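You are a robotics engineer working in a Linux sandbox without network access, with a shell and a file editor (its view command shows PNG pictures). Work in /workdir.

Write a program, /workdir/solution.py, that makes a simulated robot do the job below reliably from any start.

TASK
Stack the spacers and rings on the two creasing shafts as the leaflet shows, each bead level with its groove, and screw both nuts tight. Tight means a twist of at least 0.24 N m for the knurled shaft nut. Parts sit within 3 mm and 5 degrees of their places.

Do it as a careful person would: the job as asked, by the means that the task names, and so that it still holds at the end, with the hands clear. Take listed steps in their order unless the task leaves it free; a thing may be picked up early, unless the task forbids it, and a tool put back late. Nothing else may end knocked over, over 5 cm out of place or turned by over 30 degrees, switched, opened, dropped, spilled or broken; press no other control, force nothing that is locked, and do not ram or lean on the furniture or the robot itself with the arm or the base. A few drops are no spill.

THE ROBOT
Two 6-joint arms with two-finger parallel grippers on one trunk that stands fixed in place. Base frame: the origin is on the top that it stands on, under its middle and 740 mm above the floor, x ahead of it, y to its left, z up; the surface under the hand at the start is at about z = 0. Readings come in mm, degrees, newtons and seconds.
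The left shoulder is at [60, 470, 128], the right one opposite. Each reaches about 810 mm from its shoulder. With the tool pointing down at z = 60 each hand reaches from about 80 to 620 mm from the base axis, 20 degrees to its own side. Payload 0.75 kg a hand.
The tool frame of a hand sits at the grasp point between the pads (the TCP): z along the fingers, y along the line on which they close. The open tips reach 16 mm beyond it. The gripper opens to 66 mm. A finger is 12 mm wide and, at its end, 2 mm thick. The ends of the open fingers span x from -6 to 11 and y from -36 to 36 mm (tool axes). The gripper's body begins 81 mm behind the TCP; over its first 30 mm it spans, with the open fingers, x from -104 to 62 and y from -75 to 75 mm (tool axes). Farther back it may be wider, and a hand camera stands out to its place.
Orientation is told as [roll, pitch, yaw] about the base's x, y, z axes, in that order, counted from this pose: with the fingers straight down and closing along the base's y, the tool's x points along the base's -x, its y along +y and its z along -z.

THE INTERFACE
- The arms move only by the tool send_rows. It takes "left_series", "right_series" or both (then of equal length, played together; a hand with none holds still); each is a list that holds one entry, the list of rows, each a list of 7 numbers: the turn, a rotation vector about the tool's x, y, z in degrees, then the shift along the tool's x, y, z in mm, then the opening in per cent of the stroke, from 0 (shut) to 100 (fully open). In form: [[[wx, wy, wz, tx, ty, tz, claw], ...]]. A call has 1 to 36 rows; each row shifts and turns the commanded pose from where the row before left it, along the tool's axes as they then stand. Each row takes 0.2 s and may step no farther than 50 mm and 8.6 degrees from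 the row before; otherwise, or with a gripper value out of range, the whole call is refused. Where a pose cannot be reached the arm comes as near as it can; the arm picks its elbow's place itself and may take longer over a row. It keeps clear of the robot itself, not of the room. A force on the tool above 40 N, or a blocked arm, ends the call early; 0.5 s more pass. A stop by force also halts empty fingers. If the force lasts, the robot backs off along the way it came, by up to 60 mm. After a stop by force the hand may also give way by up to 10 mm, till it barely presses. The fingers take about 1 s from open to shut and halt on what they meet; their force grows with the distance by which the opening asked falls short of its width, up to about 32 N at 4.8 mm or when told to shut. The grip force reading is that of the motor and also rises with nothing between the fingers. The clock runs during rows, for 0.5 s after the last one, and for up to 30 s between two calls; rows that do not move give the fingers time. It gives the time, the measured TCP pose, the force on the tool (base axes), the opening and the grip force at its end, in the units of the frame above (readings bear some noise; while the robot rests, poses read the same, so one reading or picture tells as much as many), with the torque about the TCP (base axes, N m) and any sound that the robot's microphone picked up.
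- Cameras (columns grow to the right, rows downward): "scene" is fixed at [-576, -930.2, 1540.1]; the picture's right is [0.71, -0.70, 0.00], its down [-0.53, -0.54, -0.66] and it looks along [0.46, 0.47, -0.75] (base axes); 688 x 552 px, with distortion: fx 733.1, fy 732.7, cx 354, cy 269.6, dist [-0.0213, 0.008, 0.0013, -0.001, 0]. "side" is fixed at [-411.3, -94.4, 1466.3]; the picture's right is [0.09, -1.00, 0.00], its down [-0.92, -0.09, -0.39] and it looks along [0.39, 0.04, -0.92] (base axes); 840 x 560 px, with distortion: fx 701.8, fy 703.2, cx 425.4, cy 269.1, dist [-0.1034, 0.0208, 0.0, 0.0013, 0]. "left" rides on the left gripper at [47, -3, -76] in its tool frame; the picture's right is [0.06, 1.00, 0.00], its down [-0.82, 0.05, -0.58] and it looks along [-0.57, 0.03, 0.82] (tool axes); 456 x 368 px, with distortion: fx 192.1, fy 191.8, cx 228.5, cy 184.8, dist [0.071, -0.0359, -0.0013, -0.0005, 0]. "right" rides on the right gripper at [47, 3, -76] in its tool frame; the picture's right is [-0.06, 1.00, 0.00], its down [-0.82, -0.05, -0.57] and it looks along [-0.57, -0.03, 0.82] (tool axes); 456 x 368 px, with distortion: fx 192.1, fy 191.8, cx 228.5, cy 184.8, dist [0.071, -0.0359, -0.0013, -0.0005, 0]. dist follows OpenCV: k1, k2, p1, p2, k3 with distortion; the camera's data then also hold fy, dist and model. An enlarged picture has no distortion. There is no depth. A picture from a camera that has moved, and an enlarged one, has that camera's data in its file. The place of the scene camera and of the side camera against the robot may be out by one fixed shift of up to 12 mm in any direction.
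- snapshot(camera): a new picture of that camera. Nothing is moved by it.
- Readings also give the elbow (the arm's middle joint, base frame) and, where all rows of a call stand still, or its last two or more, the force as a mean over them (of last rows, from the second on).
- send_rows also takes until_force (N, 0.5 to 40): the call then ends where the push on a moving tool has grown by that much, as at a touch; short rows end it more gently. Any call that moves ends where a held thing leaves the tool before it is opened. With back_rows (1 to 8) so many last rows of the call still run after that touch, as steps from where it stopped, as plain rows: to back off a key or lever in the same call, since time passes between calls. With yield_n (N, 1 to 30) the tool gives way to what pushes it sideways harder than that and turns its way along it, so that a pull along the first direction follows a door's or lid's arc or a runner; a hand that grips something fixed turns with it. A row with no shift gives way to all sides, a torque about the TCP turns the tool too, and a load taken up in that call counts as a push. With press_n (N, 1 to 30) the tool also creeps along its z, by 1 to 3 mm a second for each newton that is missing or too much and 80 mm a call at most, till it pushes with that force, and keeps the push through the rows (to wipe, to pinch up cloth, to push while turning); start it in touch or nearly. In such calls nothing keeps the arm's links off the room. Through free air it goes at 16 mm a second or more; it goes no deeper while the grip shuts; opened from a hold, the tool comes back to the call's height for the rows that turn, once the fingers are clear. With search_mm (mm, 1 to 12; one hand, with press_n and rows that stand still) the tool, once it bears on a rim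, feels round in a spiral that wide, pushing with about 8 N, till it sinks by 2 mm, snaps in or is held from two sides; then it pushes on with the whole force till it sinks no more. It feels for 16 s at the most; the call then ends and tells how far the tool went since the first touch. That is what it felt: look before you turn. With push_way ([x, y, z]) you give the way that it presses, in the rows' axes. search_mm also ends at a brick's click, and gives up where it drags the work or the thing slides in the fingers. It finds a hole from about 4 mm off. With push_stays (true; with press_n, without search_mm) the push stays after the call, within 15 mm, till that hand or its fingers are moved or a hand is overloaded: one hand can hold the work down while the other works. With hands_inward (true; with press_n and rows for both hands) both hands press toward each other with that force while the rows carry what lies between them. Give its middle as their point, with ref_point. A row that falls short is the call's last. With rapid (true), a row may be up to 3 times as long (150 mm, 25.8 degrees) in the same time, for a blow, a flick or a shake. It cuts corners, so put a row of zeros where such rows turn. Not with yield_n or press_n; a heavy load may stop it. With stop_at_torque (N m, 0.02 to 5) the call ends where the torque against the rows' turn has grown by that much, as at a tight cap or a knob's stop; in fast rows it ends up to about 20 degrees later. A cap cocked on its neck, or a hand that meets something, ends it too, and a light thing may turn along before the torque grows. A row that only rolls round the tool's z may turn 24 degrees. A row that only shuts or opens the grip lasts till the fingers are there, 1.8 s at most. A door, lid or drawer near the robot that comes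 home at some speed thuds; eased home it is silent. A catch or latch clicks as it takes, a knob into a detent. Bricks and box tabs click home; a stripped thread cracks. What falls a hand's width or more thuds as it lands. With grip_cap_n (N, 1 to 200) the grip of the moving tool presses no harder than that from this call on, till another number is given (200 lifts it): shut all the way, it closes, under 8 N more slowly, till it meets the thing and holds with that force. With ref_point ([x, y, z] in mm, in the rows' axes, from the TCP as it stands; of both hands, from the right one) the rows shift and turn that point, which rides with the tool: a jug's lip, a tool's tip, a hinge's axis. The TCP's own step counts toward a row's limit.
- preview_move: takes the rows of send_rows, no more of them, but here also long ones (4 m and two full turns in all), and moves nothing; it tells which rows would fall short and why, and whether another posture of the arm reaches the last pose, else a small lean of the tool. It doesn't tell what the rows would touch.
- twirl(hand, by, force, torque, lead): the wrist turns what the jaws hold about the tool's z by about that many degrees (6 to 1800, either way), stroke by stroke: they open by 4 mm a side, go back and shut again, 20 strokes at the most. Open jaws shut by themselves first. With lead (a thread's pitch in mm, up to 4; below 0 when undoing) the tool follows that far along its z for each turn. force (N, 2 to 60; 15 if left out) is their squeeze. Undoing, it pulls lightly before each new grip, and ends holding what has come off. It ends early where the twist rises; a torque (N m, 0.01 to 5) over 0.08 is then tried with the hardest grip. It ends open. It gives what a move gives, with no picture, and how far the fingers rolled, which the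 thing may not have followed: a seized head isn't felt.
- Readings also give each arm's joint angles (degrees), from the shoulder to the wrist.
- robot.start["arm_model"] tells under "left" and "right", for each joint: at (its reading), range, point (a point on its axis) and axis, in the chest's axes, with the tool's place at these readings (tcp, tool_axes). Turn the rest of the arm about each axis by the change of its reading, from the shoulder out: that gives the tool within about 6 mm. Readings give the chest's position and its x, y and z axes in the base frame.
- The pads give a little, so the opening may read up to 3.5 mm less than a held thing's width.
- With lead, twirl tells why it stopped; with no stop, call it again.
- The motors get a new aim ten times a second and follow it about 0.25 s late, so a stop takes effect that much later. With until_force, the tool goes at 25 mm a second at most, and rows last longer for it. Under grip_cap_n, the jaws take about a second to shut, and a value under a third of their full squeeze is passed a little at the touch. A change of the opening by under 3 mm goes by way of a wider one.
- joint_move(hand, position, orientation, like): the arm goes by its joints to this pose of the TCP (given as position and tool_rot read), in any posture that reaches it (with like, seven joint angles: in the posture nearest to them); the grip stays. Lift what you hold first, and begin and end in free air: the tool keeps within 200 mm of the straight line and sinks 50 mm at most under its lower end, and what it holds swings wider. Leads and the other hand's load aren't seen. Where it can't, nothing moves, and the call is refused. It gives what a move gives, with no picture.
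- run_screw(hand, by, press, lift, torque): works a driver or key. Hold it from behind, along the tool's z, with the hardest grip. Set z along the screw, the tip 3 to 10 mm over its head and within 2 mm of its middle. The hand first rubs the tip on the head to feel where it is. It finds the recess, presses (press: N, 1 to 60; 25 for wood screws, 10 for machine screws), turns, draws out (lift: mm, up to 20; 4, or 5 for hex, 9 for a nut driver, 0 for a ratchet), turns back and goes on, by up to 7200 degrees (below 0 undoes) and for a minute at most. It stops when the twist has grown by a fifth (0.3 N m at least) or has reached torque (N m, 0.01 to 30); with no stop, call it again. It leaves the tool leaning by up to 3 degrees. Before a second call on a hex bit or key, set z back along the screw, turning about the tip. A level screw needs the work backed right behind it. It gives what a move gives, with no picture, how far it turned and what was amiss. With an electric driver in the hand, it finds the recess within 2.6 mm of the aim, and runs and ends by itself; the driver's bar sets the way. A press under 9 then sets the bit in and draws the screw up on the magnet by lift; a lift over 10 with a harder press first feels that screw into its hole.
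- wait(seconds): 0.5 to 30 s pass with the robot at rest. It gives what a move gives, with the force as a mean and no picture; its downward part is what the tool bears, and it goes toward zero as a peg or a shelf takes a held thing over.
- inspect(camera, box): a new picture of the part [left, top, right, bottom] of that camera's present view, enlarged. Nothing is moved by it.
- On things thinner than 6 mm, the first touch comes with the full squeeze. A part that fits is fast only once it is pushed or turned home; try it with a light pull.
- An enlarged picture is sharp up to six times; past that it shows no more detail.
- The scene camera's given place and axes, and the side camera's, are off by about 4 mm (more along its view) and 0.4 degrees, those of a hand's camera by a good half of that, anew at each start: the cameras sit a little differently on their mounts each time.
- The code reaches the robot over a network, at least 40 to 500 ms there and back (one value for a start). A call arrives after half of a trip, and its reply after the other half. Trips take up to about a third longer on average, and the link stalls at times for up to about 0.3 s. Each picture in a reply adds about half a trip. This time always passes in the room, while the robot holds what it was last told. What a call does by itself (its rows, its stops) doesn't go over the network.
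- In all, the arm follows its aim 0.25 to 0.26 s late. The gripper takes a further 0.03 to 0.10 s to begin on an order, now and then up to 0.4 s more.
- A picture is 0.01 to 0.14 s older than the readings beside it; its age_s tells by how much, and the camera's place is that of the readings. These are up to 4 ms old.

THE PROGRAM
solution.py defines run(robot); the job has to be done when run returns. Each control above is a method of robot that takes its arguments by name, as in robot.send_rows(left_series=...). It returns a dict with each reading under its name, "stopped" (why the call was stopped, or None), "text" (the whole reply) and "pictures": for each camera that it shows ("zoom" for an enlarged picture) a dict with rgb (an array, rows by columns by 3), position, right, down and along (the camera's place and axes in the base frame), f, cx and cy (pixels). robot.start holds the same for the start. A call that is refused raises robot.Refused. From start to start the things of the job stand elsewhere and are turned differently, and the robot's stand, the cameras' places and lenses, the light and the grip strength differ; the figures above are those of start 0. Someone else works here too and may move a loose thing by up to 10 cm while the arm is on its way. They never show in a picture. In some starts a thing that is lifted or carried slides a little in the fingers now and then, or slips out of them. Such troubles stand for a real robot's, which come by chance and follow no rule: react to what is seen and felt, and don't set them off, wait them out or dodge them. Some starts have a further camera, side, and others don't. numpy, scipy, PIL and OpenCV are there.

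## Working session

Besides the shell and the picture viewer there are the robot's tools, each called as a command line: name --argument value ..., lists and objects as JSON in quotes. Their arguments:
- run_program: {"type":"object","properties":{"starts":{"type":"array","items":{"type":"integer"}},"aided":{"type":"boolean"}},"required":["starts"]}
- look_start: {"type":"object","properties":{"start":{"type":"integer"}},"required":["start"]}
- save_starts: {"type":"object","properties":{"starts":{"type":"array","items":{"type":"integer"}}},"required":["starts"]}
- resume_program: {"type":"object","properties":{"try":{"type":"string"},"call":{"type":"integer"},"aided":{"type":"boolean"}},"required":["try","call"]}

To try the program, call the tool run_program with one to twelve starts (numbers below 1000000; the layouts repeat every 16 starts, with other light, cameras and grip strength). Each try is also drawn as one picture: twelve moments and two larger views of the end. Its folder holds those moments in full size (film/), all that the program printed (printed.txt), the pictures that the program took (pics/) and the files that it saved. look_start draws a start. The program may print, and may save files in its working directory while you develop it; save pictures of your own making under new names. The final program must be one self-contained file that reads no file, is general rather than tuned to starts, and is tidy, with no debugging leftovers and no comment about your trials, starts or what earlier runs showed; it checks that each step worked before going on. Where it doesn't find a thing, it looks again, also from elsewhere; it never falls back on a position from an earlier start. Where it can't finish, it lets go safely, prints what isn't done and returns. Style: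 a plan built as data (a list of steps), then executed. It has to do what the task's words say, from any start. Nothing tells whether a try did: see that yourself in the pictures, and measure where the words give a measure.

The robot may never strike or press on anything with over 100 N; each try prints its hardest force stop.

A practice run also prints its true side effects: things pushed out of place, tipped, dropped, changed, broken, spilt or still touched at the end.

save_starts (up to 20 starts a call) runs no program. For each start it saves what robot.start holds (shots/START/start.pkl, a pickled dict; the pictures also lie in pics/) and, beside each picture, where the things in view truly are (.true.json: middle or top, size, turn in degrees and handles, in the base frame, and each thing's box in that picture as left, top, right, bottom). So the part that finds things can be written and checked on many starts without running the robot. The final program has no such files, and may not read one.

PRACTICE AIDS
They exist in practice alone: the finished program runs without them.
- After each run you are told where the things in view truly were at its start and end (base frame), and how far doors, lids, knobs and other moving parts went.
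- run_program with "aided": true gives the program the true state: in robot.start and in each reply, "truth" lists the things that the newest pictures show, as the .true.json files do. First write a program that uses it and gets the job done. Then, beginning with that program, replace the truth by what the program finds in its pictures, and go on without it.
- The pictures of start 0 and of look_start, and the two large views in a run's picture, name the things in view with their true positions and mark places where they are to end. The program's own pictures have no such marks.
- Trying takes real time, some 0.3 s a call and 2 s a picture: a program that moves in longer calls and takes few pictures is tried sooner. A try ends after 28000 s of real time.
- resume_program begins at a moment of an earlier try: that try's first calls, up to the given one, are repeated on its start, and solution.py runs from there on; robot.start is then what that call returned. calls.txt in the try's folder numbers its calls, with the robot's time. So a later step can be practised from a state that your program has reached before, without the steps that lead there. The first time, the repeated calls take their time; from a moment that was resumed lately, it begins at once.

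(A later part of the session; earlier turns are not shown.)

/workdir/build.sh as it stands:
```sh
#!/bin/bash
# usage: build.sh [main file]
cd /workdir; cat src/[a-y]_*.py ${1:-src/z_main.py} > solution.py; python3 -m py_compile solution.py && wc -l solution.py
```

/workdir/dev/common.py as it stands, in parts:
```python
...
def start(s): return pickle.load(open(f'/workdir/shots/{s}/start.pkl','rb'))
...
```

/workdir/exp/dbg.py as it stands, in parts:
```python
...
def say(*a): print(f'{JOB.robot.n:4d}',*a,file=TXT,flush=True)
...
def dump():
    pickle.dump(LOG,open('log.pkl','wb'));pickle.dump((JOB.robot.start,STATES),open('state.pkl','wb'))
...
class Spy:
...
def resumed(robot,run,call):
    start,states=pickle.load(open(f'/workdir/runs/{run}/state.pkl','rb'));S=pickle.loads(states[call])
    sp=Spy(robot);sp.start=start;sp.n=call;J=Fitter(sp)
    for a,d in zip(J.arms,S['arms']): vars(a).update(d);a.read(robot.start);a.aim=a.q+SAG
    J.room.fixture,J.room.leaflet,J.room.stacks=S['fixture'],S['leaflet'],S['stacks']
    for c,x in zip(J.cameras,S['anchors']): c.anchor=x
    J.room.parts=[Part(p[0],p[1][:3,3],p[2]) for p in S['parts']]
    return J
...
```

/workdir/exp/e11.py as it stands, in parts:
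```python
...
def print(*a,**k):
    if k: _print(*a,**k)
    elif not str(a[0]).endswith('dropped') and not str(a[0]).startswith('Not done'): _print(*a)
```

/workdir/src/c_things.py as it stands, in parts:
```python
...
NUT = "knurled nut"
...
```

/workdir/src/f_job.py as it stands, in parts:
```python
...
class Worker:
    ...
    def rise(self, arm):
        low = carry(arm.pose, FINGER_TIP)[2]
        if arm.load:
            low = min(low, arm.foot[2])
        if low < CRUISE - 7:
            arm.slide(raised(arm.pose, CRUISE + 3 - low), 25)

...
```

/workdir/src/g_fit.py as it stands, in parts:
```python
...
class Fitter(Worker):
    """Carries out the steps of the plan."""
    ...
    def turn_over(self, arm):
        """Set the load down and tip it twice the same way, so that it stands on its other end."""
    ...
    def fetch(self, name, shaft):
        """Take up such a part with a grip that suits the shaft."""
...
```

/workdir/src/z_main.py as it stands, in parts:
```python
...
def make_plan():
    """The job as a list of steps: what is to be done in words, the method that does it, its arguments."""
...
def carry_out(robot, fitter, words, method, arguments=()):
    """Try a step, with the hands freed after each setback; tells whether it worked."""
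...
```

```bash
cd /workdir && cat src/f_job.py
```

```text
# ---------------------------------------------------------------- looking about

BENCH_MIDDLE, BENCH_HALF = np.array([180.0, 0.0]), np.array([290.0, 510.0])
SEARCH_PLACES = np.array([(x, side * y, 0) for x, y in ((210, 160), (30, 150), (380, 130), (300, 380), (-40, 280), (90, 0))
                          for side in (1, -1)], float)
CALIBRATION_LOOKS = ((75, 0, 0, 50), (60, 25, 0, 40), (55, 60, 0, 30), (55, -20, 0, 30),
                     (55, -60, 0, 30), (130, 0, 20, 25), (50, 0, 20, 25), (90, 0, 0, 20))
SIDESTEPS = ((0, 0), (45, 25), (-25, -30), (70, -15))


class Overlook:
    """A fixed camera, set right by where it shows the fixture."""

    def __init__(self, robot, name):
        self.robot, self.name = robot, name
        self.lens, self.pose = Lens(robot.start["pictures"][name]), camera_pose(robot.start["pictures"][name])
        self.anchor = np.eye(4)

    def look(self, points):
        box = self.lens.box(carry(inverse(self.anchor @ self.pose), points))
        picture = self.robot.inspect(camera=self.name, box=box)["pictures"]["zoom"]
        return View(picture, self.anchor @ camera_pose(picture))


def patch(middle, half, top=45.0):
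    return np.array([(middle[0] + i * half[0], middle[1] + j * half[1], z)
                     for i in (-1, 1) for j in (-1, 1) for z in (0, top)])


def apart(parts):
    """The surest of the parts, leaving out those that would overlap a surer one."""
    kept = []
    for part in sorted(parts, key=lambda part: -part.score):
        if all(np.linalg.norm((part.place - other.place)[:2]) > part.kind.face + other.kind.face - 4 for other in kept):
            kept.append(part)
    return kept


class Worker:
    """Moves the arms about the room and keeps the picture of the room up to date."""

    def __init__(self, robot):
        self.arms = [Arm(robot, name) for name in ("left", "right")]
        self.cameras = [Overlook(robot, name) for name in robot.start["pictures"] if name not in ("left", "right")]
        self.room = Room(self.arms)
        self.setbacks = 0
        self.fallen = ()   # names of parts that are looked for on their sides too

    def nearest_arm(self, place):
        return min(self.arms, key=lambda arm: np.linalg.norm(place - arm.chain.shoulder))

    def rest_pose(self, arm):
        return frame(arm.chain.shoulder + (285, 0, 190), DOWNWARD)

    def rise(self, arm):
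        low = carry(arm.pose, FINGER_TIP)[2]
        if arm.load:
            low = min(low, arm.foot[2])
        if low < CRUISE - 7:
            arm.slide(raised(arm.pose, CRUISE + 3 - low), 25)

    def cross(self, arm, pose):
        """Go up to cruising height and over to a pose up there, with the other arm out of the way."""
        for other in self.arms:
            if other is not arm:
                self.park(other)
        self.swing_over(arm, pose)

    def swing_over(self, arm, pose):
        goal = arm.posture_for(pose)
        if goal is None:
            raise Trouble("the pose is out of reach")
        self.rise(arm)
        middle = (arm.q + goal) / 2
        routes = [[goal]] + [[np.maximum(middle + bend, LOWEST), goal] for bend in DETOURS]
        gaps = []
        for route in routes:
            path = np.vstack([np.linspace(a, b, 9)[1:] for a, b in zip([arm.q] + route, route)])
            gaps.append(self.room.path_gap(arm, path[:-1], STROKE) if self.room.fixture is not None else np.inf)
            if gaps[-1] > 15:
                break
        if max(gaps) < 0:
            raise Trouble("there is no free way across")
        for q in routes[int(np.argmax(gaps))]:
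            arm.swing_to(q)

    def park(self, arm):
        if np.linalg.norm(arm.pose[:3, 3] - self.rest_pose(arm)[:3, 3]) > 40:
            self.swing_over(arm, self.rest_pose(arm))

    def take_vantage(self, arm, place, short=60.0, yaw=0.0, lean=0.0, above=20.0):
        """Bring the hand's camera to where it has the place in view: somewhere else after each setback."""
        back, spin = SIDESTEPS[self.setbacks % len(SIDESTEPS)]
        out = (place - arm.chain.shoulder) * (1, 1, 0)
        for retreat in (0, 30, 60, 100, 140):
            reach = np.clip(np.linalg.norm(out) - short - back - retreat, 205, 470 + 3 * lean)
            where = arm.chain.shoulder * (1, 1, 0) + reach * unit(out) + (CRUISE + above) * UP
            pose = spot(where, arm.heading_to(place) + yaw + spin) @ frame(axes=turn([0, -lean, 0]) @ DOWNWARD)
            q = arm.posture_for(pose)
            if q is not None and (self.room.fixture is None or self.room.path_gap(arm, [q], STROKE) > 15):
                return self.cross(arm, pose)
        raise Trouble("there is no room to look from")

    def lookouts(self):
        """The fixed cameras, and then, for as long as more are asked for, the hands held high."""
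        yield self.cameras
        for arm in self.arms:
            self.take_vantage(arm, np.r_[BENCH_MIDDLE, 0], 130, 0, 0, 130)
            yield [arm]

    def find_standing_things(self):
        """Find the fixture and the leaflet, and set the fixed cameras right by the fixture."""
        for arm in self.arms:
            self.park(arm)
        fixture, leaflets = None, []
        for cameras in self.lookouts():
            seen = []
            for camera in cameras:
                view = camera.look(patch((260, 0), (280, 330), 150))
                fit = find_fixture(view)
                if fit and fit.score > 0.4:
                    near = camera.look(carry(fit.pose, patch((0, 0), (50, 130), TIP)))
                    fit = best_fit(near, fixture_shape({}), fit.pose, (0.4, 0.4, 3, 10, 10, 6), 6)
                seen.append((camera, fit if fit and fit.score > 0.4 else None, find_leaflet(view)))
            for camera, fit, leaflet in sorted(seen, key=lambda entry: -entry[1].score if entry[1] else 0):
                if fit and fixture is None:
                    fixture = spot(fit.pose[:3, 3] * (1, 1, 0), heading_of(fit.pose))
                anchor = fixture @ inverse(fit.pose) if fit else np.eye(4)
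                if camera in self.cameras:
                    camera.anchor = anchor
                if leaflet and leaflet.score > 0.3:
                    leaflets.append((leaflet.score, anchor @ leaflet.pose))
            if fixture is not None and leaflets:
                self.room.fixture, self.room.leaflet = fixture, max(leaflets, key=lambda entry: entry[0])[1]
                return
        raise Trouble("the fixture or the leaflet is not in sight")

    def sight_fixture(self, arm):
        """Look at the fixture from the hand and correct the arm by it; tells whether it was seen."""
        fixture, shape = self.room.fixture, fixture_shape(self.room.stacks)
        view = arm.look(carry(fixture, patch((0, 0), (45, 128), TIP + 6)))
        if arm.load:
            kind = KINDS[arm.load]
            view.hide(carry(arm.pose @ arm.held, drum((0, 0, -1), kind.radius + 1, kind.height + 2)))
        hand = carry(inverse(fixture), view.place)
        if arm.sightings:
            doubt, slack, variants = spread_about(hand, 1.5, 4), (30 if len(arm.sightings) < 4 else 7), ()
        else:
            doubt, slack = spread_about(hand, 6, 20), 65
            variants = [frame(view.place + lift * UP) @ spot((0, 0, 0), spin) @ frame(-view.place) @ fixture
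                        for spin in np.arange(-14, 15, 3.5) for lift in (-12, 2, 16)]
        fit = best_fit(view, shape, fixture, doubt, slack, variants)
        if fit.score < 0.42 or fit.count < 60:
            return False
        fit = fit_shape([view], shape, fit.pose, spread_about(hand, 5, 20), None, (2, 2))
        noise = np.linalg.inv(fit.sureness + 1e-3 * np.eye(6)) + spread_about(hand, 0.2, 0.5)
        seen = inverse(arm.pose) @ fit.pose
        arm.learn((arm.q.copy(), inverse(fixture), seen, np.linalg.cholesky(np.linalg.inv(noise)).T))
        tip = (*SHAFTS[min(SHAFTS, key=lambda shaft: np.linalg.norm(SHAFTS[shaft] - hand[:2]))], TIP)
        arm.touchup = frame(carry(fixture, tip) - carry(arm.pose @ seen, tip))
        return True

    def calibrate(self, name):
        """Learn how the arm and its camera truly stand, from a few looks at the fixture."""
        arm = next(arm for arm in self.arms if arm.name == name)
        arm.forget()
        arm.set_opening(STROKE)
        mounted = arm.find_mount()
        for look in CALIBRATION_LOOKS:
            self.take_vantage(arm, self.room.fixture[:3, 3], *look)
            mounted = mounted or arm.find_mount()
            if mounted:
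                self.sight_fixture(arm)
        if len(arm.sightings) < 5:
            raise Trouble(f"the {name} hand's camera does not show the fixture well")

    def parts_in(self, view, middle, half, tilt):
        self.room.conceal(view)
        parts = find_parts(view, middle, half, (tilt, tilt, 10, 9, 9, 2), self.fallen)
        return [part for part in parts if self.room.is_free_bench(part.place)]

    def survey(self):
        """Look for loose parts all over the bench with the fixed cameras."""
        for arm in self.arms:
            self.park(arm)
        found = []
        half = BENCH_HALF / (1, 3)
        for camera in self.cameras:
            for share in (-2, 0, 2):
                middle = BENCH_MIDDLE + share * half * (0, 1)
                found += self.parts_in(camera.look(patch(middle, half + 20)), middle, half, 0.4)
        self.room.parts = apart(found + self.room.parts)

    def look_over(self, arm, place):
        """Look down from the hand on the bench round the place; brings the parts there up to date and gives them."""
        self.take_vantage(arm, place)
        view = arm.look(patch(place, (125, 125)))
        found = self.parts_in(view, place[:2], (130, 130), 0.7)
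        unseen = [part for part in self.room.parts if np.abs(part.place - place).max() > 130
                  or not view.shows(view.project(drum(part.place, 20, part.form.top))).all()]
        for part in found:
            part.score += 1
        self.room.parts = apart(found + unseen)
        return [part for part in found if part in self.room.parts]
```

```bash
cd /workdir && cat src/g_fit.py
```

```text
# ---------------------------------------------------------------- handling the parts

TIGHT, AIMED_TWIST = 0.24, 0.52
TWIST_DOUBT = 0.12   # how much of a twist reading may be the wrist's own friction
NUT_STROKE, MOST_STROKES = 300.0, 20


class Fitter(Worker):
    """Carries out the steps of the plan."""

    def __init__(self, robot):
        super().__init__(robot)
        self.last_held = None   # where a part was last in the fingers, as long as it is not known where it went
        self.threaded = False   # whether that was with the shaft through it

    def leads(self, name, goal, shaft):
        """Arms and places to look for such a part, the most promising first."""
        def known():
            options = [(None if part.lies else plan_transfer(self.room, part, goal, shaft), part.place)
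                       for part in self.room.parts if part.name == name]
            for transfer, place in sorted(options, key=lambda option: option[0].cost if option[0] else np.inf):
                yield transfer.arm if transfer else self.nearest_arm(place), place

        if self.last_held is not None:
            place, self.last_held = self.last_held * (1, 1, 0), None
            yield self.nearest_arm(place), place
        yield from known()
        self.survey()
        yield from known()
        for place in sorted(SEARCH_PLACES, key=lambda place: place[1] < 0):
            yield self.nearest_arm(place + (0, 1, 0)), place

    def locate(self, name, goal, shaft):
        """Such a part, freshly seen from a hand."""
        self.fallen = (name,) if self.setbacks else ()
        for arm, place in self.leads(name, goal, shaft):
            parts = [part for part in self.look_over(arm, place) if part.name == name]
            if parts:
                return min(parts, key=lambda part: np.linalg.norm(part.place - place))
        raise Trouble(f"no {name} is in sight")

    def examine(self, arm, part):
        """Measure the part's place from close by. After a setback it may be leaning on something."""
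        form, expected = part.form, spot(part.place, part.heading)
        view = arm.look(drum(part.place, form.reach + 14, form.top))
        fit = best_fit(view, form.shape, expected, (0.6, 0.6, 3, 10, 10, 2.5), 12)
        if fit.score < 0.6 and self.setbacks and not part.lies:
            leaning = [spot(part.place * (1, 1, 0) + 4 * UP) @ frame(axes=turn(axis)) for axis in hoop(14, 8)]
            fit = max(fit, best_fit(view, form.shape, expected, (12, 12, 3, 10, 10, 4), 12, leaning),
                      key=lambda fit: fit.score)
        if fit.score < 0.45 or not -6 < fit.pose[2, 3] < 10:
            raise Trouble(f"the {part.name} is not where it was")
        part.move_to(fit.pose)

    def check_load(self, arm):
        """Measure how the part sits between the fingers."""
        kind = KINDS[arm.load]
        if not arm.holds:
            raise Trouble(f"the {arm.load} is not in the fingers")
        expected = arm.pose @ arm.held
        view = arm.look(carry(expected, drum((0, 0, -4), kind.radius + 6, kind.height + 8)))
        middle = frame(kind.height / 2 * UP)
        variants = [expected @ middle @ nudge([0, tilt, 0, 0, 0, 0]) @ inverse(middle) for tilt in (-20, -10, 10, 20)]
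        fit = best_fit(view, kind.shape, expected, (1.0, 8, 0.1, 5, 1.0, 5), 9, variants)
        if fit.score < 0.4:
            raise Trouble(f"the {arm.load} does not sit well in the fingers")
        arm.held = inverse(arm.pose) @ fit.pose

    def pick(self, part, transfer):
        """Come down on the part, checking its place on the way, grip it and lift it a little."""
        arm, grip = transfer.arm, (grip_across if part.lies else grip_on)(part.name, transfer.lean)
        tips = carry(grip, FINGER_TIP)[2]

        def under():
            return spot(part.place, part.heading + transfer.pick_heading)

        def over(level):
            return raised(under() @ grip, level - tips)

        arm.touchup, arm.opening = np.eye(4), opening_for(part.name)
        self.cross(arm, over(CRUISE))
        if not arm.would_reach([over(level) for level in (130, 64, tips)]):
            self.room.barred.append((arm, part.place, transfer.lean, heading_of(under())))
            raise Trouble(f"the hand cannot come down on the {part.name} this way")
        for level in (64, part.form.top + 7):
            arm.slide(over(level), 25)
            self.examine(arm, part)
        arm.settle(over(part.form.top + 5), 1.2)
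        arm.slide(over(tips + 3), 8)
        arm.settle(over(tips), 0.9, 3)
        if arm.presses:
            arm.slide(raised(arm.pose, 1.5), 8)
        arm.held = inverse(arm.pose) @ under()
        arm.held[1, 3] = 0
        arm.grip(part.kind.height if part.lies and transfer.pick_heading % 180 else 2 * part.kind.face)
        arm.load, arm.lean = part.name, transfer.lean
        self.room.parts.remove(part)
        arm.slide(raised(arm.pose, 50), 15)
        if not arm.holds:
            raise Trouble(f"the {part.name} is not in the fingers")
        if not part.lies:
            self.check_load(arm)

    def lower(self, arm, level, pose=None, pace=6.0):
        """Lower the load's foot to the level, toward a pose or else straight down; tells whether it got there."""
        for _ in range(3):
            arm.slide(raised(arm.pose, level - arm.foot[2]) if pose is None else pose, pace)
            if arm.foot[2] < level + 2.5 or arm.presses:
                break
        return arm.foot[2] < level + 2.5

    def release(self, arm):
        arm.set_opening(opening_for(arm.load))
        arm.load = None
        self.rise(arm)

    def put_down(self, arm, place, heading):
        """Stand the load on the bench."""
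        self.cross(arm, arm.carrying(place + CRUISE * UP, heading))
        arm.slide(arm.carrying(place + 14 * UP, heading), 25)
        self.lower(arm, 0.5, arm.carrying(place + 0.5 * UP, heading))
        self.room.parts.append(Part(arm.load, place))
        self.release(arm)

    def tip(self, part, transfer, place, lean):
        """Take a part and set it down at the place with another lean, which tips it from side to end or back."""
        arm, swung = transfer.arm, abs(lean - transfer.lean)
        self.pick(part, transfer)
        self.rise(arm)
        arm.held, arm.lean = inverse(grip_across(part.name, lean, 90 - swung if part.lies else swung)), lean
        self.put_down(arm, place, transfer.put_heading)

    def turn_over(self, arm):
        """Set the load down and tip it twice the same way, so that it stands on its other end."""
        name, (lean, new_lean, _) = arm.load, TIPPINGS[0]
        place, heading = plan_turnover(self.room, arm, name)
        self.put_down(arm, place, heading)
        for form in (KINDS[name].standing, KINDS[name].lying):
            self.room.parts[-1] = part = Part(name, place, form=form, heading=heading)
            self.tip(part, Transfer(0, arm, lean, 0, heading), place, new_lean)

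    def relay(self, part, goal, shaft):
        """Move a part that no single grip takes to its goal to a place from where one does."""
        for place in self.room.open_places((part.place + goal) / 2)[:12]:
            transfer = plan_transfer(self.room, part, place)
            if transfer and plan_transfer(self.room, Part(part.name, place), goal, shaft):
                self.pick(part, transfer)
                return self.put_down(transfer.arm, place, transfer.put_heading)
        raise Trouble(f"the {part.name} lies where no hand can take it")

    def fetch(self, name, shaft):
        """Take up such a part with a grip that suits the shaft."""
        goal = self.room.on_shaft(shaft, max(self.room.seat(name, shaft), 110))
        for _ in range(4):
            part = self.locate(name, goal, shaft)
            if part.lies:
                self.tip(part, *plan_tipping(self.room, part))
                continue
            transfer = plan_transfer(self.room, part, goal, shaft)
            if transfer:
                self.pick(part, transfer)
                return transfer
            self.relay(part, goal, shaft)
        raise Trouble(f"no grip takes the {name} to the shaft")

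    def bring_over(self, arm, shaft, heading):
        """Look at load and tip side by side, then bring the load to just above the tip."""
        aside = turn([0, 0, heading]) @ (KINDS[arm.load].radius + 3, 0, 0)
        poses = [arm.carrying(self.room.on_shaft(shaft, CRUISE) + share * aside, heading) for share in (1, 0.5, 0)]
        poses = [pose for pose in poses if arm.posture_for(pose) is not None]
        if not poses:
            self.room.barred.append((arm, self.room.on_shaft(shaft, 0), arm.lean, heading))
            raise Trouble(f"the hand cannot hold the {arm.load} over the shaft this way")
        self.cross(arm, poses[0])
        self.check_load(arm)
        self.sight_fixture(arm)
        arm.slide(arm.carrying(self.room.on_shaft(shaft, TIP + 20), heading), 10)
        self.check_load(arm)

    def get_past(self, arm, shaft, heading, edge):
        """Lower the load over an edge of the shaft, feeling for the way if it bears on it; tells whether it did."""
        def at(level):
            return arm.carrying(self.room.on_shaft(shaft, level), heading)

        for _ in range(3):   # the joints hold a line best while none of them turns back
            self.lower(arm, edge + 12, at(edge + 12))
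            self.lower(arm, edge + 5, at(edge + 5), 2)
            if np.linalg.norm((arm.foot - self.room.on_shaft(shaft, edge))[:2]) < 1.3:
                break
        if not self.lower(arm, edge - 6, at(edge - 6), 2):
            arm.feel_for_hole(-UP)
        return arm.foot[2] < edge - 3.5

    def thread_on(self, arm, shaft, heading):
        """Lower the load along the shaft as far as the hand can go; tells whether it went on."""
        seat = self.room.seat(arm.load, shaft)
        edges = [edge for edge in (TIP, SHOULDER - 2) if edge > seat]
        if not all(self.get_past(arm, shaft, heading, edge) for edge in edges):
            return False
        self.check_load(arm)
        if arm.foot[2] > edges[-1] - 2.5:
            return False
        levels = np.arange(arm.foot[2], seat + 1, -2.0)
        lowest = seat + 1
        if len(levels):
            free = self.room.body_gaps([raised(arm.pose, level - arm.foot[2]) for level in levels]) > 5
            lowest = lowest if free.all() else levels[max(np.argmin(free) - 1, 0)]
            for level in [*np.arange(levels[0] - 18, lowest + 5, -20), lowest]:
                if not self.lower(arm, level):
                    break
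        return True

    def level_of(self, arm, name, shaft, level):
        """How high the foot of such a part sits on the shaft, near this level; None if there is none."""
        kind, foot = KINDS[name], self.room.on_shaft(shaft, level)
        shape = Shape()
        kind.add_to(shape, (0, 0), 0, 48)
        shape.tube((0, 0), 0, SHOULDER - level, 9.7)
        shape.tube((0, 0), 0, TIP - level, 5.8)
        for short, yaw in ((110, 0), (85, 30), (130, -25)):
            self.take_vantage(arm, foot, short, yaw)
            self.sight_fixture(arm)
            view = arm.look(drum(foot - 10 * UP, kind.radius + 12, kind.height + 25))
            fit = best_fit(view, shape, frame(foot), (0.3, 0.3, 0.1, 0.8, 0.8, 4), 3)
            if fit.score > 0.55:
                return fit.pose[2, 3]
        return None

    def is_seated(self, arm, name, shaft, seat):
        level = self.level_of(arm, name, shaft, seat)
        return level is not None and abs(level - seat) < 3

    def astride(self, shaft, level, heading):
        """The upright hand's pose with its fingertips on both sides of the shaft at the level."""
        return spot(self.room.on_shaft(shaft, level), heading) @ frame(axes=DOWNWARD) @ frame(-FINGER_TIP)

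    def press_level(self, arm, name, shaft, spin):
        """Press with both fingertips on the face of a part that may hang cocked on the shaft."""
        height, heading = KINDS[name].height, arm.heading_to(self.room.on_shaft(shaft, 0)) + spin
        top = max(self.room.seat(name, shaft), SHOULDER) + height + 10
        arm.opening = 24.5
        self.cross(arm, self.astride(shaft, max(CRUISE, top), heading))
        arm.slide(self.astride(shaft, top + 8, heading), 10)
        arm.settle(self.astride(shaft, top, heading), 1.2, 4)
        for level in np.arange(top - 4, max(self.room.seat(name, shaft) + height, SHOULDER - 10), -4):
            arm.slide(self.astride(shaft, level, heading), 3)
            if arm.presses:
                break
        self.rise(arm)
        arm.opening = STROKE

    def see_down(self, arm, name, shaft):
        """Tells whether the part is on its seat, after helping it down if it was not."""
        seat = self.room.seat(name, shaft)
        for spin in (90, 0, 45):
            if self.is_seated(arm, name, shaft, seat):
                return True
            if name == NUT and self.is_seated(arm, name, shaft, self.room.stack_top(shaft)):
                self.turn_over(self.take_off_nut(shaft))
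                raise Trouble("the nut slid over the thread, so it was taken off and turned over")
            arm = self.nearest_arm(self.room.on_shaft(shaft, 0))
            self.press_level(arm, name, shaft, -arm.side * spin)
        return self.is_seated(arm, name, shaft, seat)

    def stack(self, name, shaft):
        """Put the next part on a shaft, unless it has got onto it in an earlier try."""
        tip = self.room.on_shaft(shaft, TIP)
        slipped_here = self.last_held is not None and np.linalg.norm((self.last_held - tip)[:2]) < 25
        seated = slipped_here and self.see_down(self.nearest_arm(tip), name, shaft)
        if not seated and not self.threaded:
            transfer = self.fetch(name, shaft)
            arm, heading = transfer.arm, transfer.put_heading
            for _ in range(3):
                self.bring_over(arm, shaft, heading)
                if self.thread_on(arm, shaft, heading):
                    break
            else:
                raise Trouble(f"the {name} does not go onto the shaft")
            self.last_held, self.threaded = tip, True
            self.release(arm)
            seated = self.see_down(arm, name, shaft)
        if not seated:
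            raise Trouble(f"the {name} is not down on its seat")
        self.last_held, self.threaded, self.room.barred = None, False, []
        self.room.stacks[shaft].append((name, self.room.seat(name, shaft)))

    def reach_for_nut(self, shaft):
        """Bring the nearer hand upright over the shaft; gives its arm."""
        tip = self.room.on_shaft(shaft, TIP)
        arm = self.nearest_arm(tip)
        self.take_vantage(arm, tip, 50)
        self.sight_fixture(arm)
        arm.opening = opening_for(NUT) + 4
        self.cross(arm, spot(tip + 40 * UP, arm.heading_to(tip)) @ frame(axes=DOWNWARD))
        return arm

    def take_off_nut(self, shaft):
        """Lift off a nut that lies loose on the stack; gives the arm that holds it."""
        arm, level = self.reach_for_nut(shaft), self.room.stack_top(shaft)
        self.grip_nut(arm, shaft, level, level)
        arm.load, arm.lean = NUT, 0
        arm.held = inverse(arm.pose) @ spot(self.room.on_shaft(shaft, level), heading_of(arm.pose))
        self.last_held, self.threaded = None, False
        arm.slide(raised(arm.pose, TIP + 8 - level), 3)
        self.check_load(arm)
        return arm

    def grip_nut(self, arm, shaft, seat, level):
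        """Wind the open hand back, centre it on the nut near this level and shut it; gives the nut's level."""
        kind = KINDS[NUT]
        arm.set_opening(opening_for(NUT) + 4)
        if arm.roll(arm.side * arm.q[5] - NUT_STROKE / 2, 22):
            raise Trouble("the open hand met something")
        foot = self.room.on_shaft(shaft, level)
        view = arm.look(drum(foot - 4 * UP, kind.radius + 10, kind.height + 8))
        fit = best_fit(view, kind.shape, frame(foot), (0.5, 0.5, 0.1, 2, 2, 2), 6)
        if fit.score > 0.4:
            arm.touchup = frame((foot - fit.pose[:3, 3]) * (1, 1, 0)) @ arm.touchup
            level = fit.pose[2, 3]
        pose = spot(self.room.on_shaft(shaft, seat + 3 + FINGER_TIP[2]), heading_of(arm.pose)) @ frame(axes=DOWNWARD)
        if np.linalg.norm(arm.pose[:3, 3] - pose[:3, 3]) > 8:
            arm.slide(pose, 8)
        arm.settle(pose, 1.2, 3)
        arm.grip(2 * kind.face)
        if not arm.holds:
            raise Trouble("the nut is not between the fingers")
        return level

    def twist_home(self, arm):
        """Turn the gripped nut on in small steps while the twist grows; gives the twist that it bore."""
        readings, borne = [0.0, 0.0], 0.0
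        while borne < AIMED_TWIST and len(readings) < 16:
            arm.roll(2, 2)
            readings.append(arm.twist)
            borne = max(borne, np.median(readings[-3:]))
        return borne

    def tighten(self, shaft):
        """Run the nut down its thread stroke by stroke, and twist it tight."""
        stack = self.room.stacks[shaft]
        seat, level = stack[-2][1] + KINDS[stack[-2][0]].height, stack[-1][1]
        arm = self.reach_for_nut(shaft)
        advance = PITCH * NUT_STROKE / 360
        stiff, twists = False, []
        for _ in range(MOST_STROKES):
            level = self.grip_nut(arm, shaft, seat, level)
            stack[-1] = (NUT, level)
            near = level < seat + 3
            if stiff and near:
                twists.append(self.twist_home(arm))
                if twists[-1] >= AIMED_TWIST or sum(twist > TIGHT + TWIST_DOUBT for twist in twists) == 3:
                    break
                stiff = twists[-1] > 0.2
                continue
            forward = 2 * advance if level > THREAD - 1.5 else advance
            by = min(NUT_STROKE, NUT_STROKE / 2 + arm.side * arm.q[5])
            stiff = arm.roll(by, 8.5 if near else 20, forward, stop_at_torque=0.2)
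            level = level if stiff else max(seat, level - advance)
        arm.set_opening(opening_for(NUT) + 4)
        self.rise(arm)
        if max(twists, default=0) <= TIGHT + TWIST_DOUBT:
            raise Trouble("the nut does not come tight")
        stack[-1] = (NUT, seat)
        if not self.is_seated(arm, NUT, shaft, seat):
            raise Trouble("the nut is not down on the stack")

    def let_go(self):
        """Stand on the bench whatever a hand still holds, and lift the open hands clear."""
        for arm in self.arms:
            arm.aim = arm.q + SAG
            if arm.load and arm.holds:
                for place in self.room.open_places(arm.foot):
                    approach = best_approach(self.room, arm, arm.load, arm.lean, place, 60)
                    if approach:
                        self.put_down(arm, place, approach[1])
                        break
            elif arm.load:
                self.last_held = arm.foot
                self.release(arm)
            else:
                arm.set_opening(max(arm.opening, opening_for(NUT)))
                self.rise(arm)

    def stand_back(self):
        for arm in self.arms:
            self.park(arm)
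```

```bash
cd /workdir && cat exp/e11.py exp/e9.py; cat dev/stat.py; ls runs | tail -20; grep -n "^ *[0-9]* stack\|tighten" runs/024_start11/trace.txt | tail -8
```

```text
# whole job with parts let fall on the way
_bo=Fitter.bring_over;RNG=None;DROPPED=set()
def bring_over(self,arm,shaft,heading):
    global RNG
    if RNG is None: RNG=np.random.default_rng(int(abs(self.robot.start['left_position'][0]*10+self.robot.start['right_position'][0])))
    key=(shaft,len(self.room.stacks[shaft]));K=KINDS[arm.load]
    if key not in DROPPED and RNG.random()<.8:
        DROPPED.add(key);self.rise(arm)
        if arm.load!=NUT and (K.radius<20 and K.height>12 or RNG.random()<.4):
            # tip it over near the bench
            place=self.room.open_places(arm.foot)[int(RNG.integers(8))]
            for new in (45,-36):
                ap=best_approach(self.room,arm,arm.load,new,place,60)
                if ap and abs(new-arm.lean)>=45:
                    pose=spot(place+38*UP,ap[1])@grip_on(arm.load,new)
                    self.cross(arm,raised(pose,160));arm.slide(pose,25);break
        else:
            goal=arm.posture_for(arm.carrying(self.room.on_shaft(shaft,CRUISE),heading))
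            if goal is not None: arm.swing_to(arm.q+(goal-arm.q)*RNG.uniform(.05,.9))
        arm.opening=opening_for(arm.load);say('DROP',arm.load,arm.foot)
        arm.send([np.zeros(6)]);raise Trouble('dropped')
    DROPPED.add(key)
    _bo(self,arm,shaft,heading)
Fitter.bring_over=bring_over
_print=print
def print(*a,**k):
    if k: _print(*a,**k)
    elif not str(a[0]).endswith('dropped') and not str(a[0]).startswith('Not done'): _print(*a)
# cock the thin parts on purpose
_gp=Fitter.get_past
def get_past(self,arm,shaft,heading,edge):
    if edge<TIP:
        d=turn([0,0,heading])@(np.random.choice([2.6,-2.6]),0,0)
        for lv in(edge+10,edge+4,edge-3,edge-8): self.lower(arm,lv,arm.carrying(self.room.on_shaft(shaft,lv)+d,heading))
        return True
    return _gp(self,arm,shaft,heading,edge)
Fitter.get_past=get_past
_mp=make_plan
def make_plan(): return _mp()[:8]
import sys,re,glob,numpy as np
np.set_printoptions(precision=2,suppress=True,linewidth=200)
for d in sorted(sum((glob.glob(f'/workdir/runs/{int(a):03d}_*') for a in sys.argv[1:]),[])):
    L=open(d+'/trace.txt').read().split('\n');S={}
    for l in L:
        m=re.search(r'#(\d+) (\w+) (\S+) ([\d.]+) (\d+) \[(.*)\] z (\S+)',l)
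        if m: S.setdefault(m[2],[]).append((float(m[4]),int(m[1]),m[3],np.array(m[6].split(),float),float(m[7])))
    out=[]
    for k,v in S.items():
        if k=='find_standing_things': continue
        v.sort(key=lambda e:e[0]);z=[e[4] if k=='examine' else e[3][5] for e in v]
        out.append(f"{k[:5]} {v[0][0]}#{v[0][1]}{v[0][2]},{v[1][0]}/{v[len(v)//2][0]}"+(f" z{min(z):.0f}..{max(z):.0f}" if k in('examine','level_of') else ''))
    tw=[re.search(r'twist (\S+)',L[i-1])[1] for i,l in enumerate(L) if 'slide rise' in l and 'roll' in L[i-1]]
    F=max(float(re.search(r'F \[(.*?)\]',l)[1].split()[2]) for l in L if ' F [' in l)
    print(d.split('/')[-1],' | '.join(out),'| twist',tw,'Fz',F,'feel',sum('feel_for' in l and 'slide' not in l for l in L),'relay',sum(' relay' in l for l in L))
    for l in L:
        if ('TEXT' in l or 'TROUBLE' in l) and 'torque grew' not in l: print('    ',l[:170])
024_start11
024_start12
024_start15
024_start16
024_start17
024_start18
024_start19
024_start20
025_start21
025_start22
025_start23
025_start24
026_start21
026_start22
026_start23
026_start24
027_start21
027_start22
027_start23
027_start24
251: 287 stack brass bead ring bead
285: 324 stack black groove ring groove
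320: 362 stack orange spacer bead
354: 399 stack green spacer groove
388: 436 stack knurled nut bead
422: 473 tighten bead
471: 542 stack knurled nut groove
500: 574 tighten groove
```

```bash
cd /workdir && cat > exp/e12.py <<'EOF'
# flip a nut on purpose, then finish the job
def run(robot):
    J=resumed(robot,'024_start11',436)
    try:
        t=J.fetch(NUT,'bead');J.rise(t.arm)
        J.turn_over(t.arm)
        J.last_held=J.room.parts[-1].place
        say('FLIPPED')
        plan=make_plan()[-4:]
        while plan and carry_out(J.robot,J,*plan[0]): plan.pop(0)
        carry_out(J.robot,J,'back',Fitter.stand_back)
        print(len(plan),'left')
    except Exception: print(traceback.format_exc()[-800:])
    dump()
EOF
./build.sh "src/z_main.py exp/dbg.py exp/e12.py"
```

```text
1892 solution.py
```

resume_program --try "024_start11" --call 436

```text
start 11: the program ran to its end; ended at 1327 s after 416 calls; force stops 0; side effects: none; picture: runs/028_start11/film.png
truly, at the start (base frame, mm): blue spacer middle [222.0, -257.0, 7.0], turned 20.0 degrees; brass bead ring middle [119.0, 260.0, 7.0], turned -113.0 degrees; silver spacer middle [286.0, 288.0, 21.0], turned 48.0 degrees; brass bead ring middle [70.0, 165.0, 7.0], turned 81.0 degrees; orange spacer middle [290.0, 85.0, 12.0], turned -78.0 degrees; red spacer middle [269.0, 361.0, 5.0], turned -41.0 degrees; black groove ring middle [102.0, -121.0, 11.0], turned 62.0 degrees; purple spacer middle [199.0, -182.0, 17.0], turned 67.0 degrees; black groove ring middle [143.0, -348.0, 11.0], turned 27.0 degrees; green spacer middle [259.0, -102.0, 10.0], turned -115.0 degrees; knurled shaft nut middle [257.0, 214.0, 8.0], turned -145.0 degrees; knurled shaft nut middle [-3.0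, -159.0, 8.0], turned -142.0 degrees; rubber feed roller middle [252.0, -635.0, 24.0], turned 180.0 degrees; roller rest middle [215.0, -635.0, 14.0], turned -90.0 degrees; brass glue roller middle [180.0, -641.0, 25.0], turned 180.0 degrees; glue trough middle [70.0, -645.0, 14.0], turned -90.0 degrees
truly, at the end (base frame, mm): blue spacer middle [180.0, 70.0, 47.0], turned 68.0 degrees; brass bead ring middle [180.0, 70.0, 61.0], turned -116.0 degrees; silver spacer middle [180.0, 70.0, 89.0], turned 9.0 degrees; brass bead ring middle [180.0, 70.0, 117.0], turned 90.0 degrees; orange spacer middle [180.0, 70.0, 136.0], turned -113.0 degrees; red spacer middle [180.0, -40.0, 45.0], turned -99.0 degrees; black groove ring middle [180.0, -40.0, 61.0], turned 127.0 degrees; purple spacer middle [180.0, -40.0, 89.0], turned 75.0 degrees; black groove ring middle [180.0, -40.0, 117.0], turned 118.0 degrees; green spacer middle [180.0, -40.0, 138.0], turned -46.0 degrees; knurled shaft nut middle [180.0, 70.0, 155.0], turned -24.0 degrees; knurled shaft nut middle [180.0, -40.0, 155.0], turned 165.0 degrees; rubber feed roller middle [252.0, -635.0, 24.0], turned 180.0 degrees; roller rest middle [215.0, -635.0, 14.0], turned -90.0 degrees; brass glue roller middle [180.0, -641.0, 25.0], turned 180.0 degrees; glue trough middle [70.0, -645.0, 14.0], turned -90.0 degrees
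Setback in 'put the nut on the bead shaft': the nut slid over the thread, so it was taken off and turned over
0 left
```

```bash
cd /workdir && python3 dev/stat.py 28; grep -v "slide\|roll\|#" runs/028_start11/trace.txt | cut -c1-150 | head -70; cat runs/028_start11/printed.txt | tail -5
```

```text
028_start11 exami 0.63#7knu,0.65/0.73 z-2..1 | check 0.56#3knu,0.6/0.67 | sight 0.59#64-,0.61/0.65 | level 0.14#20knu,0.16/0.71 z-3..1 | grip_ 0.46#52knu,0.47/0.61 | twist ['0.66', '0.58'] Fz 14.6 feel 0 relay 0
      597 TROUBLE the nut slid over the thread, so it was taken off and turned over
 436 look_over left [261.3 220.2   0.3]
 439 pick knurled nut ('left', 0, -51, -72)
 453 turn_over left
 453 put_down left [190. 270.   0.] -11.955997931120386
 456 release left
 458 tip knurled nut ('left', -36, 0, -12) [190. 270.   0.] 46
 458 pick knurled nut ('left', -36, 0, -12)
 472 put_down left [190. 270.   0.] -11.955997931120386
 475 release left
 477 tip knurled nut ('left', -36, 0, -12) [190. 270.   0.] 46
 477 pick knurled nut ('left', -36, 0, -12)
 489 put_down left [190. 270.   0.] -11.955997931120386
 492 release left
 494 FLIPPED
 494 stack knurled nut bead
 494 look_over left [190. 270.   0.]
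 496 pick knurled nut ('left', 0, -57, -72)
 507 bring_over left bead -72.40484744496764
 525 release left
 539 take_off_nut bead
 552 turn_over left
 552 put_down left [190. 270.   0.] -11.955997931120386
 556 release left
 558 tip knurled nut ('left', -36, 0, -12) [190. 270.   0.] 46
 558 pick knurled nut ('left', -36, 0, -12)
 573 put_down left [190. 270.   0.] -11.955997931120386
 576 release left
 578 tip knurled nut ('left', -36, 0, -12) [190. 270.   0.] 46
 578 pick knurled nut ('left', -36, 0, -12)
 592 put_down left [190. 270.   0.] -11.955997931120386
 595 release left
 597 TROUBLE the nut slid over the thread, so it was taken off and turned over
 597 let_go
 599 stack knurled nut bead
 599 look_over left [190. 270.   0.]
 601 pick knurled nut ('left', 0, -57, -72)
 615 bring_over left bead -72.40484744496764
 627 release left
 632 tighten bead
 695     TEXT 1088.5 stopped in row 11 (left hand): the torque grew by the amount asked; the commanded pose is now the measured one
 727 stack knurled nut groove
 727 look_over right [   1.5 -152.1    0.4]
 730 pick knurled nut ('right', 0, 115, 74)
 746 bring_over right groove 74.01795105407395
 757 release right
 762 tighten groove
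 827     TEXT 1295.8 stopped in row 10 (right hand): the torque grew by the amount asked; the commanded pose is now the measured one
Setback in 'put the nut on the bead shaft': the nut slid over the thread, so it was taken off and turned over
0 left
```

View /workdir/runs/028_start11/film.png

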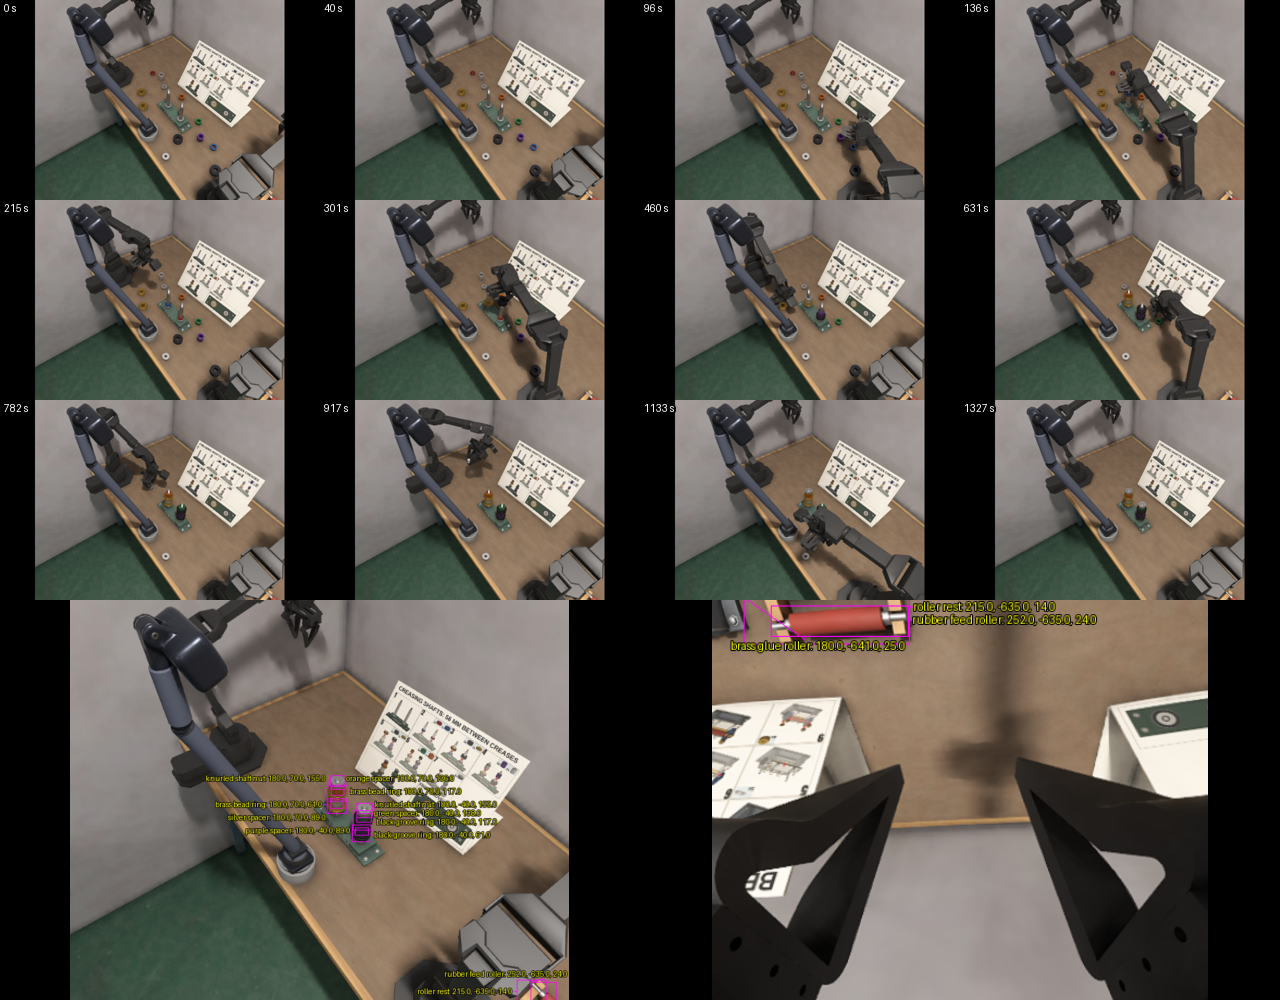

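```bash
cd /workdir && cat > exp/noside.py <<'EOF'
# hide the side camera
_si=Spy.__init__
def si(s,r):
    _si(s,r);s.start=dict(r.start);s.start['pictures']={k:v for k,v in r.start['pictures'].items() if k!='side'}
Spy.__init__=si
EOF
./build.sh "src/z_main.py exp/dbg.py exp/noside.py"
```

```text
1883 solution.py
```

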